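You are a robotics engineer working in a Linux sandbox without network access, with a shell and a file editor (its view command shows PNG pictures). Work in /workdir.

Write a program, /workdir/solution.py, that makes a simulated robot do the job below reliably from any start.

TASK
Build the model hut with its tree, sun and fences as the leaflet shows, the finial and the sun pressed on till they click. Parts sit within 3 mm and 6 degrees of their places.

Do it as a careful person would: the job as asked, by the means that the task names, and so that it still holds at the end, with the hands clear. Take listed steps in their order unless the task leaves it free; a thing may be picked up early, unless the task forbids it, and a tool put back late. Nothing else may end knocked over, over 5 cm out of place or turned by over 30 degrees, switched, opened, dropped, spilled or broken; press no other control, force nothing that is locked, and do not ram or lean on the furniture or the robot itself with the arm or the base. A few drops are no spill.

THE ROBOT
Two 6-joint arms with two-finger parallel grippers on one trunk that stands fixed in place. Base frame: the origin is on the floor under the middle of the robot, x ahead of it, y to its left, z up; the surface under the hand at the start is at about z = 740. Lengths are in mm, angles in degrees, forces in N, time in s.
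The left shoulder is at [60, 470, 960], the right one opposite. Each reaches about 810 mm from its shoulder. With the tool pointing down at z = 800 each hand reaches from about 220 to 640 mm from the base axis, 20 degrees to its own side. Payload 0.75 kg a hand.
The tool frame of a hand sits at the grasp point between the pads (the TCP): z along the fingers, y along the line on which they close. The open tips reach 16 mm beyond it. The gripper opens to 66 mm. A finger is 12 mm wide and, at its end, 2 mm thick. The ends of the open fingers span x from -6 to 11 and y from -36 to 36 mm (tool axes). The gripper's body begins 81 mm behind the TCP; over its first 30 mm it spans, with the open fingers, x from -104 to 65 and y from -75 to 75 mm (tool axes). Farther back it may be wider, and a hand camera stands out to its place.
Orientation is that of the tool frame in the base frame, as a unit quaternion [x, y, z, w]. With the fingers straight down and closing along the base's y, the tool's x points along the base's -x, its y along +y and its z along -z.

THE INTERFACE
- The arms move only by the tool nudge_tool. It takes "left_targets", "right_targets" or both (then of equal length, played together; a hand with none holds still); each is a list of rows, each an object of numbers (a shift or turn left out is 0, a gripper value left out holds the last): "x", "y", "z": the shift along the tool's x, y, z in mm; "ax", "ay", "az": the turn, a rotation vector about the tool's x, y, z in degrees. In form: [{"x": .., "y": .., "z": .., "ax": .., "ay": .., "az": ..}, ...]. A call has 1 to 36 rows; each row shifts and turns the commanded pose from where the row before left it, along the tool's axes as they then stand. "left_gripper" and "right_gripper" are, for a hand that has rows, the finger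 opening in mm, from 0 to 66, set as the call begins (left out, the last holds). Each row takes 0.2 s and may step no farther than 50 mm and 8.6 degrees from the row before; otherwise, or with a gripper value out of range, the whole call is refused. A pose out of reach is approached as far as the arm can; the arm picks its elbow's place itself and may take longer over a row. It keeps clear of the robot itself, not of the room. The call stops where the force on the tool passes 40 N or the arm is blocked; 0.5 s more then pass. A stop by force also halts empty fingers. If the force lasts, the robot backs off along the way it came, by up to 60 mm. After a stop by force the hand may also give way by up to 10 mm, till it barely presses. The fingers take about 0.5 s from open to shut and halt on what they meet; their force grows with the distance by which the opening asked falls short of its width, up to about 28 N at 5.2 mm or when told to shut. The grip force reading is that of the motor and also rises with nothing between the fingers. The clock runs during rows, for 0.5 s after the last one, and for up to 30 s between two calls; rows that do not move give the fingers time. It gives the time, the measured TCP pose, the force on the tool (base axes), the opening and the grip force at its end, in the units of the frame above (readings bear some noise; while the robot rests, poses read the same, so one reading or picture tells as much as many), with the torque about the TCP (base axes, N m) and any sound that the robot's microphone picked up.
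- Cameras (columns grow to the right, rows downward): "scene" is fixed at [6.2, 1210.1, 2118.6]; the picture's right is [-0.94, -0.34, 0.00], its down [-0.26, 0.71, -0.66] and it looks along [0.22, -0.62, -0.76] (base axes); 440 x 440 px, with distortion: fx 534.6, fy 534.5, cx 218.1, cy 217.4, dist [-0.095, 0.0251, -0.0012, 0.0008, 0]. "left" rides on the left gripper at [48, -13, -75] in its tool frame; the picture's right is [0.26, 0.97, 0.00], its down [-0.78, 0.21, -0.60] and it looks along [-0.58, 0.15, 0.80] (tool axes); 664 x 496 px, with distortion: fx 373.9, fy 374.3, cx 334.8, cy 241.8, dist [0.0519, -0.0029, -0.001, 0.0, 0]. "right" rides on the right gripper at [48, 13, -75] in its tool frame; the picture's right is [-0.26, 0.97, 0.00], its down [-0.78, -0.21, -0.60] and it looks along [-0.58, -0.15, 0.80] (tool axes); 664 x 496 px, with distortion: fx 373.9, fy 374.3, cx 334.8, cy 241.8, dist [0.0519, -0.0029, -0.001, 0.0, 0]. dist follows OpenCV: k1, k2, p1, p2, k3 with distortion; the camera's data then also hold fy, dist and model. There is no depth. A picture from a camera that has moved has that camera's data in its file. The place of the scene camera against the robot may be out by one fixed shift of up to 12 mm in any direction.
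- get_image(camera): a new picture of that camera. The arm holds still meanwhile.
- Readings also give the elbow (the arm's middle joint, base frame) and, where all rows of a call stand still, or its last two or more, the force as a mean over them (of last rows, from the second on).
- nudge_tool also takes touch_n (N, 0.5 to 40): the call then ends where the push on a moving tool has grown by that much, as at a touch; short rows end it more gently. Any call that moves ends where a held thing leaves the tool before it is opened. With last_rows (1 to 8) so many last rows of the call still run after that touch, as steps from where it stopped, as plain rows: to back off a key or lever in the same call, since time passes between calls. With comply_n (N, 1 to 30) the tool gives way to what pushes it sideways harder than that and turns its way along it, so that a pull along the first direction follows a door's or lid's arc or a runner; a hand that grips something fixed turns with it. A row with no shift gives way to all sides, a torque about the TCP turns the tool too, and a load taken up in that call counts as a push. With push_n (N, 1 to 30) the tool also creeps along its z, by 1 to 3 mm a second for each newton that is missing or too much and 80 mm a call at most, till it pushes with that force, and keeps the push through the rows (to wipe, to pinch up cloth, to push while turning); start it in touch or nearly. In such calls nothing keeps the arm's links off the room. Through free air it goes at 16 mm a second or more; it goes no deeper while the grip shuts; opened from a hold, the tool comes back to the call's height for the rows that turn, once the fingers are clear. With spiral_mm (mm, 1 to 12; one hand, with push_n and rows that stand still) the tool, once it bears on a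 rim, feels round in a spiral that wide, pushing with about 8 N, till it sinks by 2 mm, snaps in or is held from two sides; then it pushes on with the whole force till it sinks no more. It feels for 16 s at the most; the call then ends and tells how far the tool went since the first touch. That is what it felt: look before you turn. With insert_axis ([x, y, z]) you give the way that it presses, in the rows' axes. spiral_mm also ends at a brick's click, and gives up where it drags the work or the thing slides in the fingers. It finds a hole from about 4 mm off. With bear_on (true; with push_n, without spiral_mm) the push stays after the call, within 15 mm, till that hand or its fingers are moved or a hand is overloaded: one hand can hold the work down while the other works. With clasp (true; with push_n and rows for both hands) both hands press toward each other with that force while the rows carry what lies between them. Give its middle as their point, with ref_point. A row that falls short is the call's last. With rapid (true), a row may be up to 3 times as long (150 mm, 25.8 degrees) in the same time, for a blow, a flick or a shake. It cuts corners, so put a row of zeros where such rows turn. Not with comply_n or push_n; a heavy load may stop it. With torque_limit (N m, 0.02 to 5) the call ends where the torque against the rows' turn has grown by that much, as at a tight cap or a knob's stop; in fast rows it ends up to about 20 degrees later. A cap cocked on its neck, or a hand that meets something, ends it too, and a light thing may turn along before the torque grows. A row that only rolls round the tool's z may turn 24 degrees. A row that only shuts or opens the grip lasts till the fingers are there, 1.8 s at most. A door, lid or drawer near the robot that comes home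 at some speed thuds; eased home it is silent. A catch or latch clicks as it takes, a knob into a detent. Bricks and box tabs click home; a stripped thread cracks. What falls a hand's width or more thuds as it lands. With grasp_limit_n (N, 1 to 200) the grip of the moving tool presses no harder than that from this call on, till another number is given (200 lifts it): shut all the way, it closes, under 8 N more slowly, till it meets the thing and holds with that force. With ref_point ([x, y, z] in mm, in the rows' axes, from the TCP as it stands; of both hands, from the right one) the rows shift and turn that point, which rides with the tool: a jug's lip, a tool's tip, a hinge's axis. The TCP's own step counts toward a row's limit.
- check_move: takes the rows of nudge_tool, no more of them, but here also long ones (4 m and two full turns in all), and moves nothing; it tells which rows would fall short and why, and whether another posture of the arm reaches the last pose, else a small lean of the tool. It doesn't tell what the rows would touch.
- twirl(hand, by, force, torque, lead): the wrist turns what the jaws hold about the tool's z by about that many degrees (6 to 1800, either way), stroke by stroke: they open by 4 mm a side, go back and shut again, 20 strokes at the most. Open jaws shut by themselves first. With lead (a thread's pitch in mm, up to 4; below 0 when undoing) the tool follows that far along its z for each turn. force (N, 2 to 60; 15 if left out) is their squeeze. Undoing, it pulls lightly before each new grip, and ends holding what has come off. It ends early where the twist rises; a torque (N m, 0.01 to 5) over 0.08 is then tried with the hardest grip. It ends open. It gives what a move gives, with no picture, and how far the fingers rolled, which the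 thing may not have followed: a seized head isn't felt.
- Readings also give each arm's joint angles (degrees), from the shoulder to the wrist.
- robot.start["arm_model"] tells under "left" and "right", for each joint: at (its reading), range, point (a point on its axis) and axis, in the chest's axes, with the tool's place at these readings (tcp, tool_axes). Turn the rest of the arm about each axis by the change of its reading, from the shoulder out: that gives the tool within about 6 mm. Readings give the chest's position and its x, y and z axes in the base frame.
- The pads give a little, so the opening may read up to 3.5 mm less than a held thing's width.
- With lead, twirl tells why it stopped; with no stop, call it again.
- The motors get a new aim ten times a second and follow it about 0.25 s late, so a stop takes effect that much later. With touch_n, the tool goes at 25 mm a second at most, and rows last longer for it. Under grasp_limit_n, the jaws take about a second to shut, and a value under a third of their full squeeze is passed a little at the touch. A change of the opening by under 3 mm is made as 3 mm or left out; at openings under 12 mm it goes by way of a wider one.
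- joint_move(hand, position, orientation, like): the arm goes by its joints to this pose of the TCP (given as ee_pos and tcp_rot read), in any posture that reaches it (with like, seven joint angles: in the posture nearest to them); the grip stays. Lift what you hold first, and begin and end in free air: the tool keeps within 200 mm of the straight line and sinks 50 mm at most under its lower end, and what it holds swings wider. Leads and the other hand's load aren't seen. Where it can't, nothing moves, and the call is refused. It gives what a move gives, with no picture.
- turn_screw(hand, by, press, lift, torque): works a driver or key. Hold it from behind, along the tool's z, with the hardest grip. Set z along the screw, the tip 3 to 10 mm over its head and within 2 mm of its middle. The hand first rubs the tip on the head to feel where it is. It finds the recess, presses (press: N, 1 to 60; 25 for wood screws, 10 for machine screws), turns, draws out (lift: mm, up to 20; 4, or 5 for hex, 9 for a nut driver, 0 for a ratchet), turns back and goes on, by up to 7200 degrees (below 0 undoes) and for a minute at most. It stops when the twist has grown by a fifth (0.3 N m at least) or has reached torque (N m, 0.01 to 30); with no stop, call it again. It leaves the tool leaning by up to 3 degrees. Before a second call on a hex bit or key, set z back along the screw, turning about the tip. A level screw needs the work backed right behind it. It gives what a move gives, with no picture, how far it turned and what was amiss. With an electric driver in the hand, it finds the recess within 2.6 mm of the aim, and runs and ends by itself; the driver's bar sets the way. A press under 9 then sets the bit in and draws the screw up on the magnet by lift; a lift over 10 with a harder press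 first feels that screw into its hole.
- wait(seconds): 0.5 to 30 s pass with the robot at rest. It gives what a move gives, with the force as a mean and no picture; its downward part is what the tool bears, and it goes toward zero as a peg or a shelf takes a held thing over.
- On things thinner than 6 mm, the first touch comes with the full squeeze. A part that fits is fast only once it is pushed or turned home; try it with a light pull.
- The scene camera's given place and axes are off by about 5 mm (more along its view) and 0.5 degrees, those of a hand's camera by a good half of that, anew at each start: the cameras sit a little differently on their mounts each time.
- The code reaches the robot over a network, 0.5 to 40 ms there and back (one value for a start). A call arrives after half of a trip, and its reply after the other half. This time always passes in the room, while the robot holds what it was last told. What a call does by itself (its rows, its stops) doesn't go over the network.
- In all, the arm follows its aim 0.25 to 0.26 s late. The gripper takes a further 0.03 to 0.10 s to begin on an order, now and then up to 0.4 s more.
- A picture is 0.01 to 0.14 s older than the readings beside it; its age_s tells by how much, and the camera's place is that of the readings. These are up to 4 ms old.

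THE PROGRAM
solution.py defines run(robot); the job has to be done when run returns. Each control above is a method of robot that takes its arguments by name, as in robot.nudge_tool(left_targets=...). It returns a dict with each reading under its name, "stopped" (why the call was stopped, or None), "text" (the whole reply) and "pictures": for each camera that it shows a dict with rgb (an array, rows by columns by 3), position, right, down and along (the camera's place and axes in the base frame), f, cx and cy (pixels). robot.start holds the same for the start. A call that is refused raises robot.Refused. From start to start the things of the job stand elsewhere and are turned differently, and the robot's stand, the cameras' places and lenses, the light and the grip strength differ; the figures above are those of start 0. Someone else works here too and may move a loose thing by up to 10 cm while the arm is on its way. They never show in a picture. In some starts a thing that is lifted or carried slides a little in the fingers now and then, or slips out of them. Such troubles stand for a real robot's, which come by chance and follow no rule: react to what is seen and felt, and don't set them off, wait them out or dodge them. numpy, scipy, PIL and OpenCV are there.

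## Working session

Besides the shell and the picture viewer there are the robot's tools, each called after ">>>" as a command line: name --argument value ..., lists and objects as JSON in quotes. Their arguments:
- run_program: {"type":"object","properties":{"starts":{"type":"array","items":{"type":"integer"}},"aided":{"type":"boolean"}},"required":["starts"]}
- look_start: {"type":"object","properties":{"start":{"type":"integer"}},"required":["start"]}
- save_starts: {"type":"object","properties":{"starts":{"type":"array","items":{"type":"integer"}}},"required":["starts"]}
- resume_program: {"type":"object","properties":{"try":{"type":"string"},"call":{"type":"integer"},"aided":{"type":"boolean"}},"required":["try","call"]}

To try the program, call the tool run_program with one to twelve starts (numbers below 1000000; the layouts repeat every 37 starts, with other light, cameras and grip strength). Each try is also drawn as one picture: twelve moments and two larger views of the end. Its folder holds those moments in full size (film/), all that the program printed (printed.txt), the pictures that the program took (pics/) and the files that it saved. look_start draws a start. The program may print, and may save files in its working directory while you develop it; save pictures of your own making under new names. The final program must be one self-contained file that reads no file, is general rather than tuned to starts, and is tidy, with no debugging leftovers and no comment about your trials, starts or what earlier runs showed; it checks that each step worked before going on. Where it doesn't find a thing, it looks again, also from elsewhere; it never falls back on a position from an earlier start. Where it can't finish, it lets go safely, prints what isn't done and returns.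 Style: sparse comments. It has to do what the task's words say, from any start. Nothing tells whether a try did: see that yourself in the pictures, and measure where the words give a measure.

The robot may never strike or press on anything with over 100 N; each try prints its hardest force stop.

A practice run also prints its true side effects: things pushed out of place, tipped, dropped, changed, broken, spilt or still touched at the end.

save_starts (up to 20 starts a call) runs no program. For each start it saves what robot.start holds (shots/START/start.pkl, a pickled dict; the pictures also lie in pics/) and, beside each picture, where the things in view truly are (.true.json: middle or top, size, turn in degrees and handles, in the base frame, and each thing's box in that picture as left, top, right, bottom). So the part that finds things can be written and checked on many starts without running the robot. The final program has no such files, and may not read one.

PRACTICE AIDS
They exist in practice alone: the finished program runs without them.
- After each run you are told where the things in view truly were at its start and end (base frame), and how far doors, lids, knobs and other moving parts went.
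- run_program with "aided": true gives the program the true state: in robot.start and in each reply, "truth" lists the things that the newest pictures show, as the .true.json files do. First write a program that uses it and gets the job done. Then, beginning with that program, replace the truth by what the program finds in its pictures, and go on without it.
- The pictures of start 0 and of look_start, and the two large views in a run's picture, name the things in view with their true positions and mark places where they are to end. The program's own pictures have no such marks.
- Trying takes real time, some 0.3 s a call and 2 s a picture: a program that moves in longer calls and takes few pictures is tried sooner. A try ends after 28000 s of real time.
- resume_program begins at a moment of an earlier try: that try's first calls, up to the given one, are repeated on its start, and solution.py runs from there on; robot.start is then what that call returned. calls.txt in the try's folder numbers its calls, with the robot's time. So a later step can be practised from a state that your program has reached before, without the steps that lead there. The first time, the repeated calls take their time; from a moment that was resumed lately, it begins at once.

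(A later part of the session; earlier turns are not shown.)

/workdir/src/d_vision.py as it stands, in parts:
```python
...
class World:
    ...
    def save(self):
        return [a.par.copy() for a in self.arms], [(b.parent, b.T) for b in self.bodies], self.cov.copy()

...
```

View /tmp/chk/end0.png

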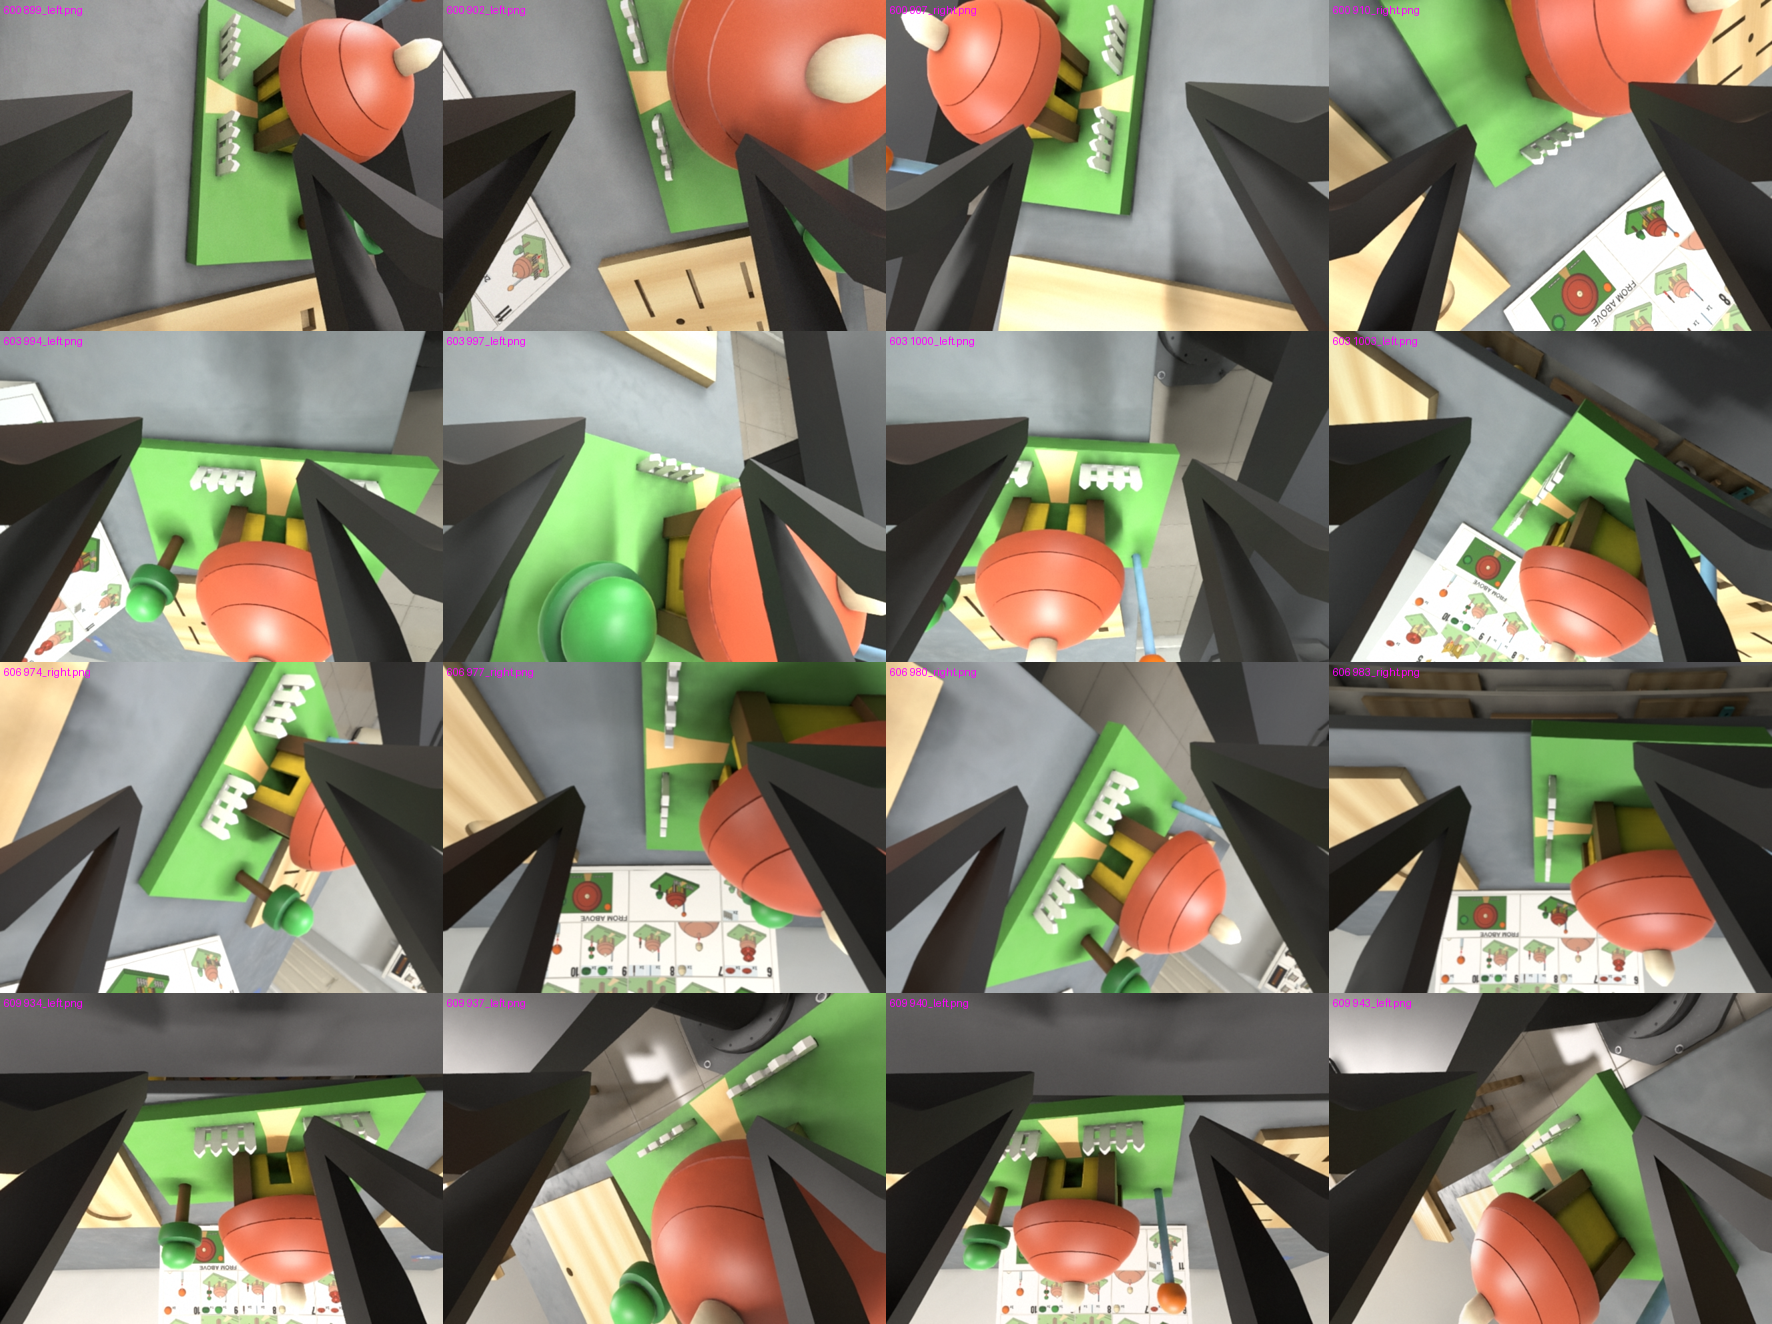

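View /tmp/chk/end1.png

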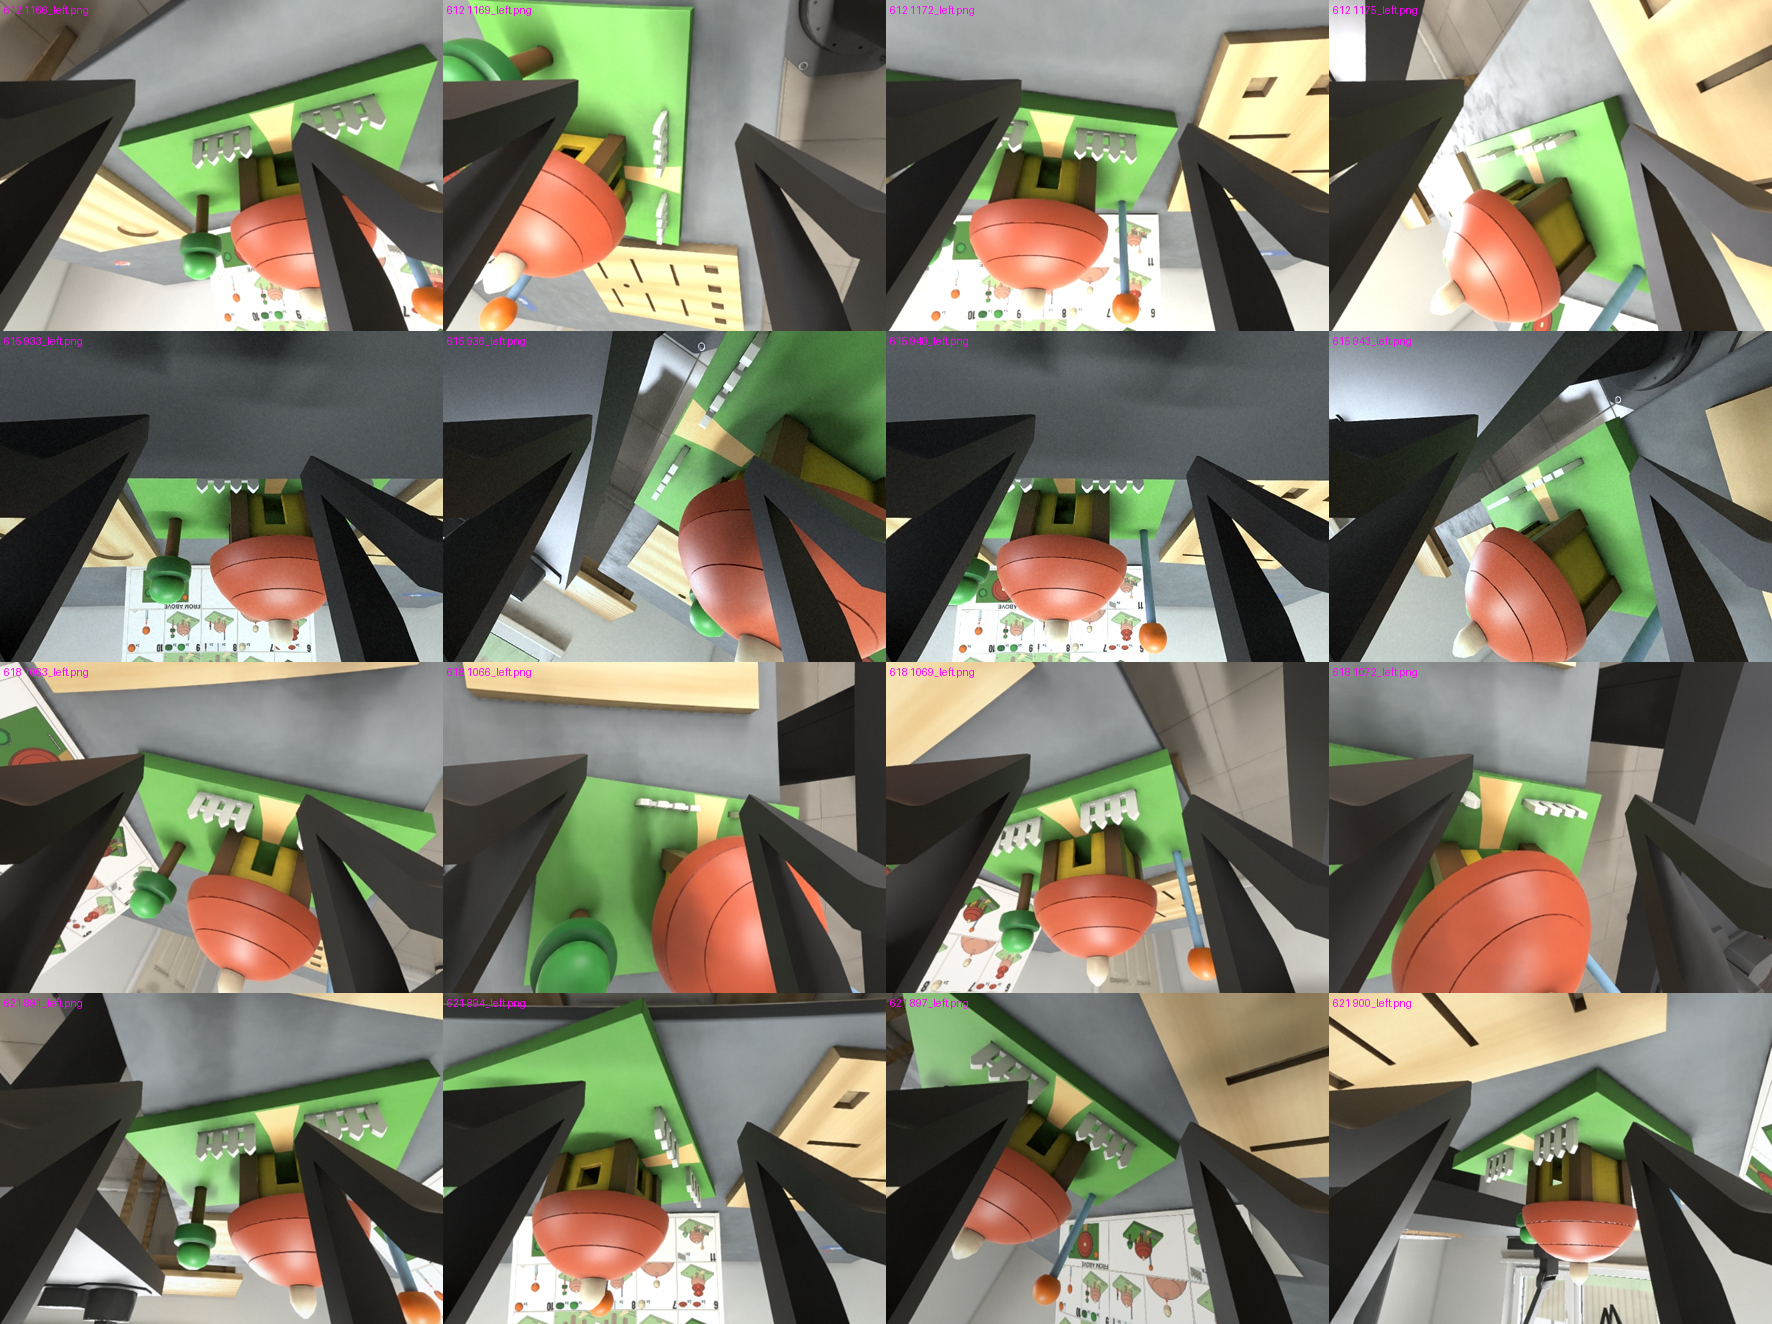

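View /tmp/chk/end2.png

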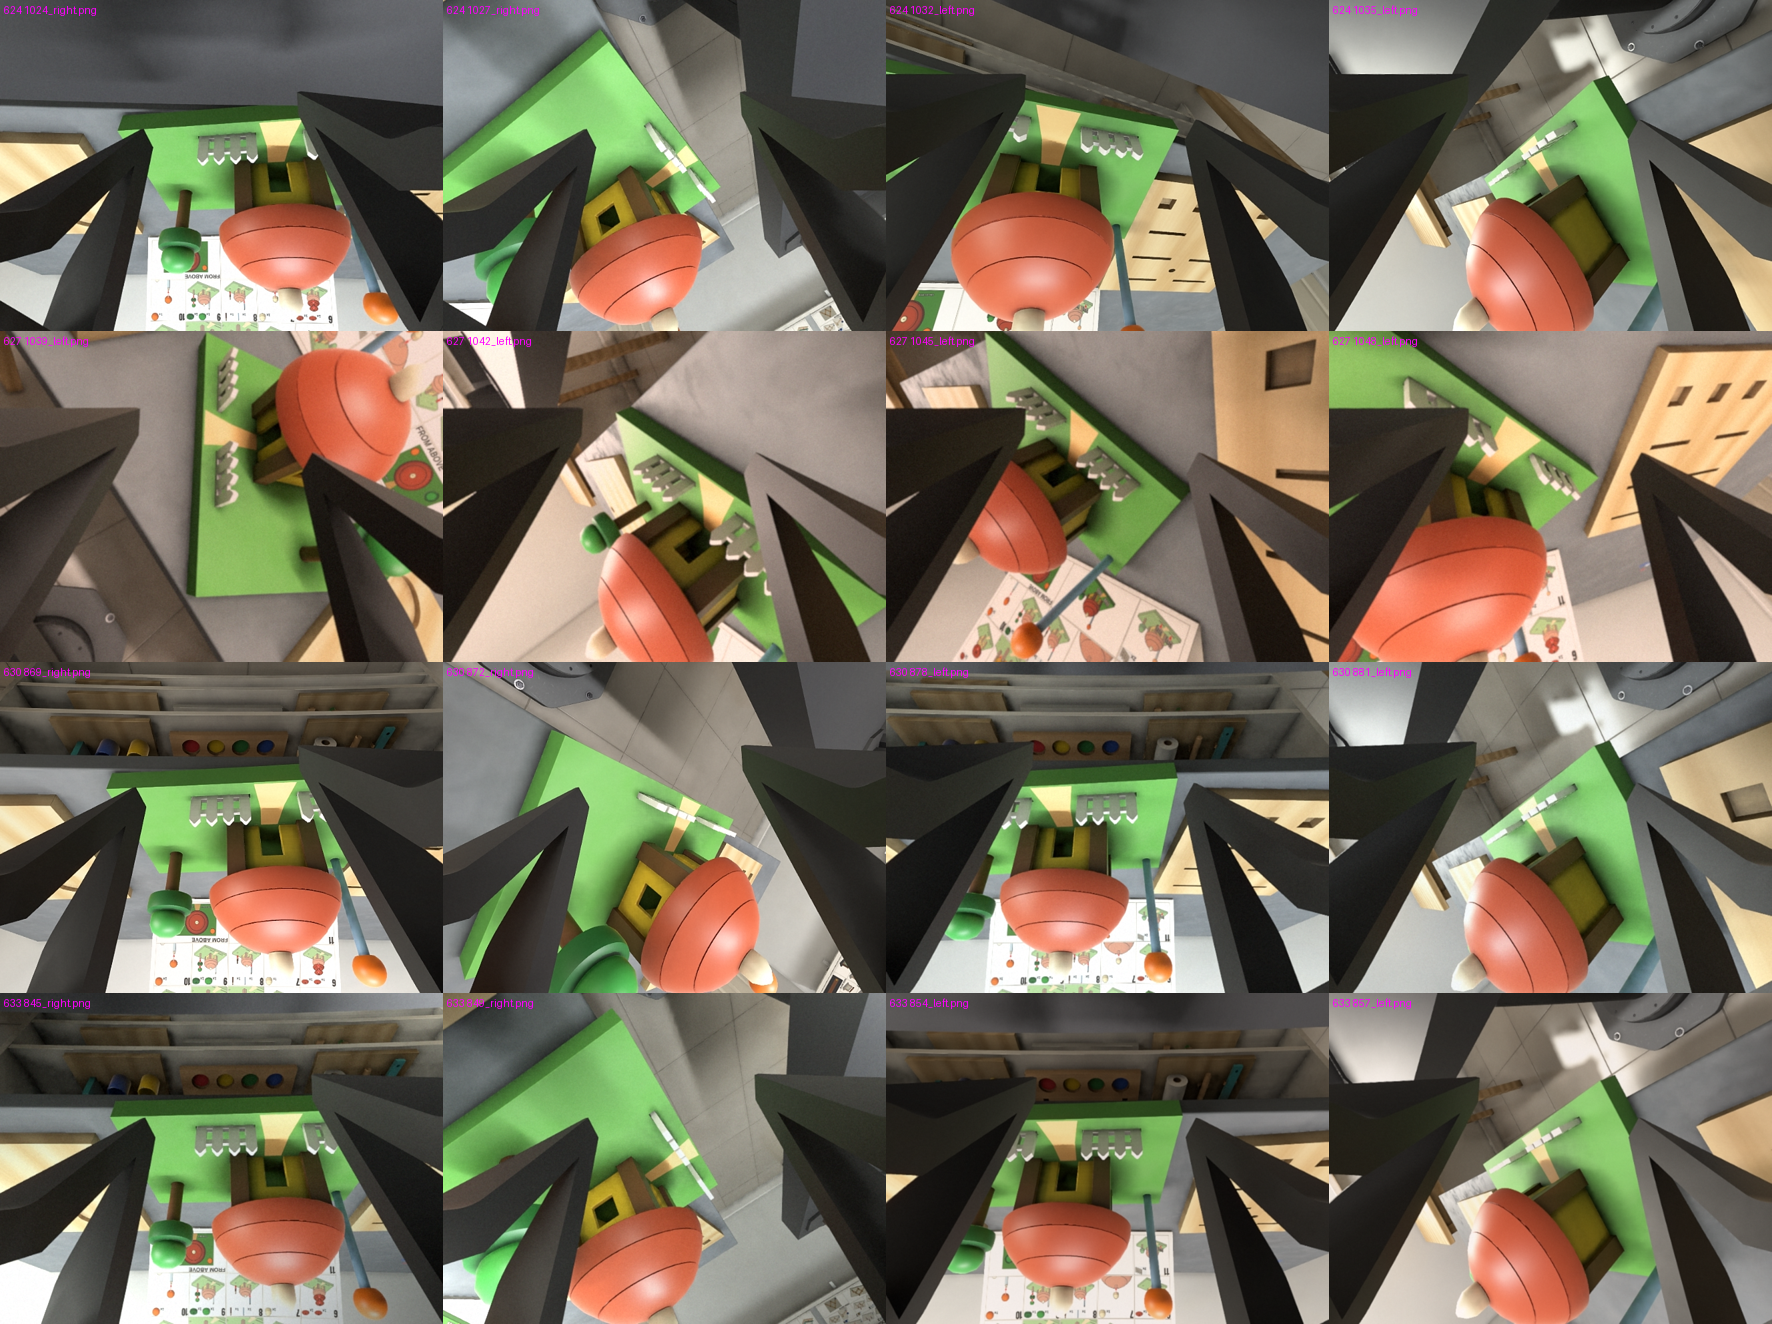

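```bash
cd /workdir && python3 - <<'E'
import glob,os
from PIL import Image,ImageDraw
ps=sorted(glob.glob('runs/059_start606/pics/*.png'),key=lambda p:int(os.path.basename(p).split('_')[0]))[-20:-4]
W,H=443,331
im=Image.new('RGB',(W*4,H*4))
for i,p in enumerate(ps):
    t=Image.open(p).convert('RGB').resize((W,H))
    ImageDraw.Draw(t).text((4,4),os.path.basename(p),fill=(255,0,255))
    im.paste(t,(i%4*W,i//4*H))
im.save('/tmp/chk/s606.png')
E
```

```text
(no output)
```

View /tmp/chk/s606.png

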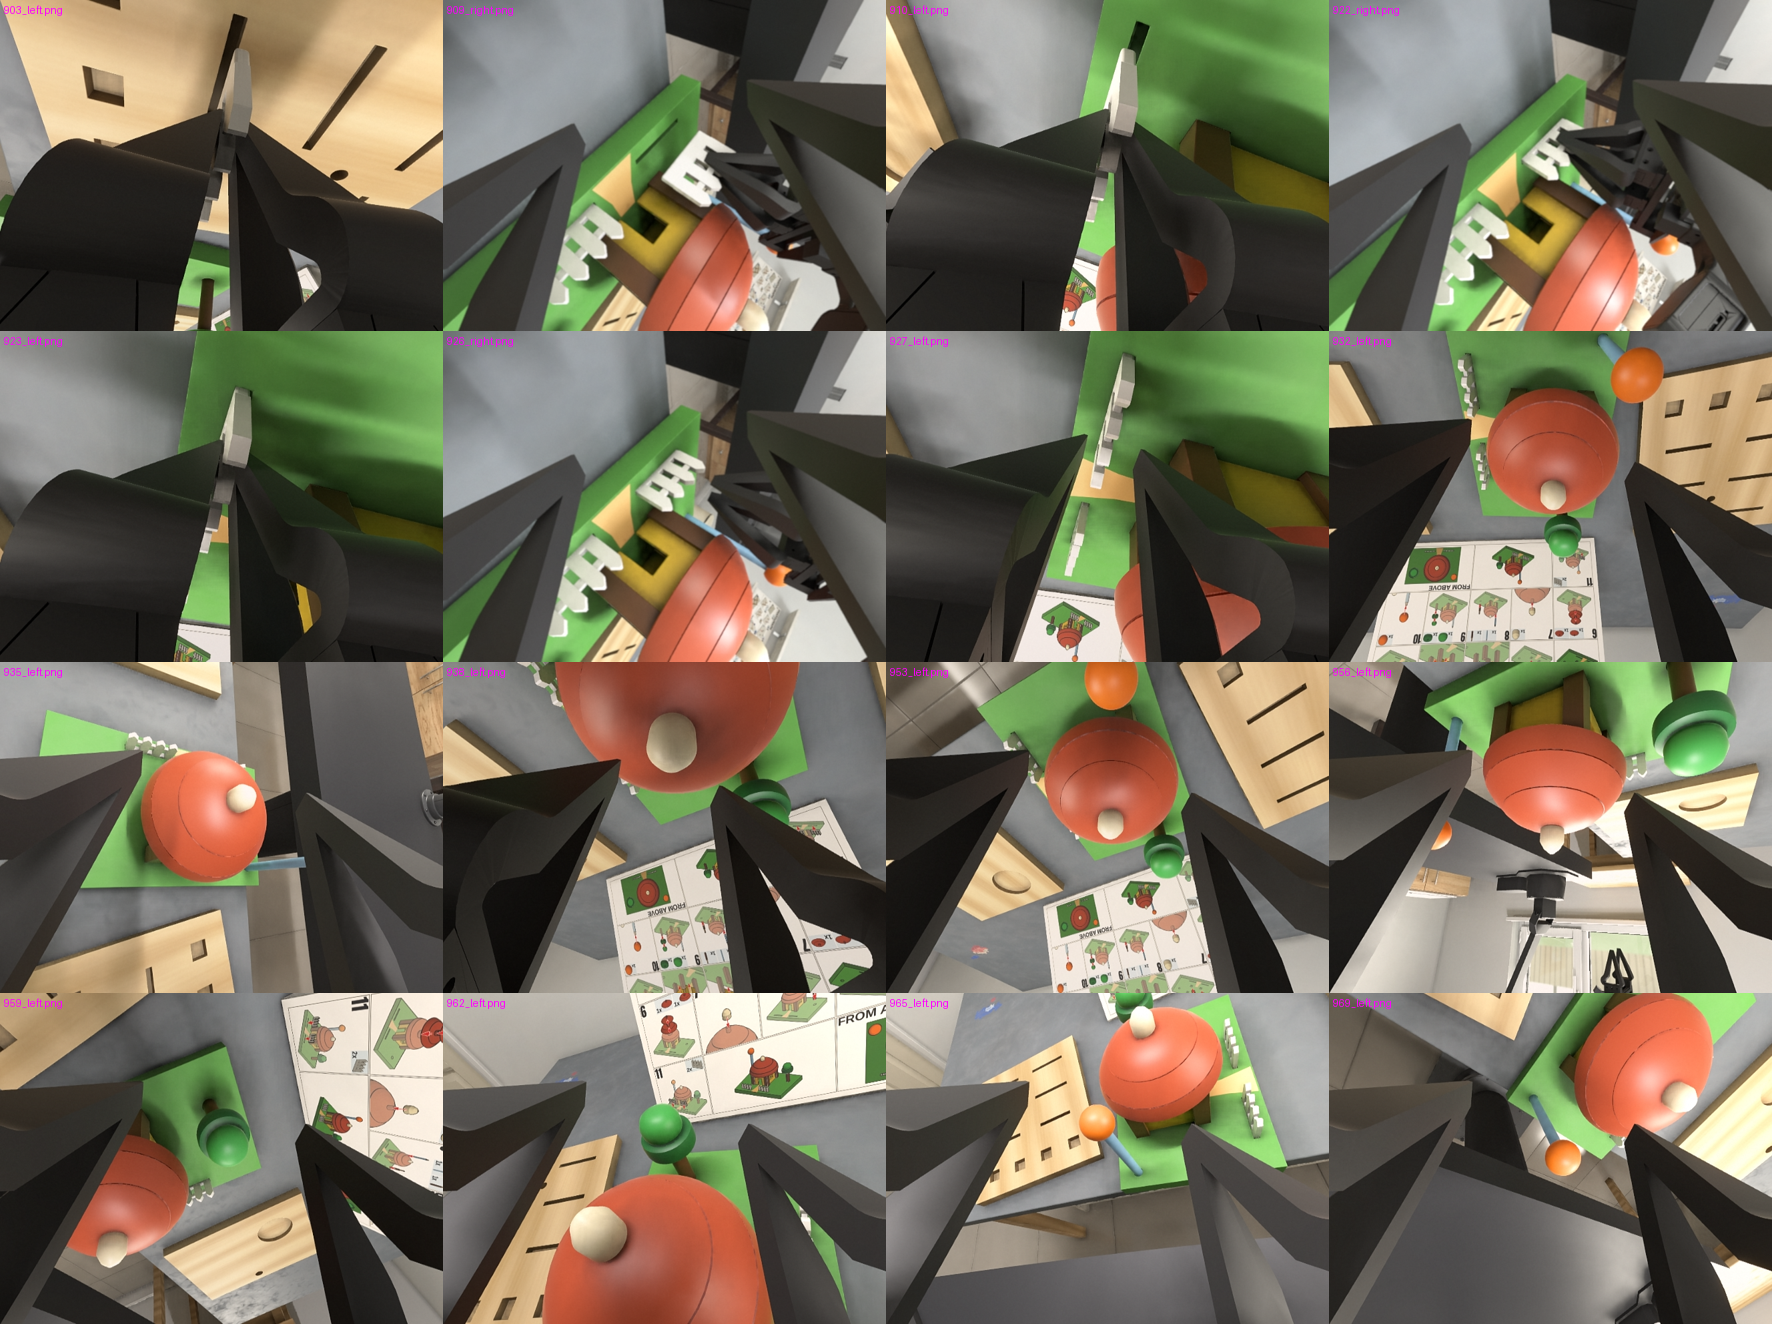

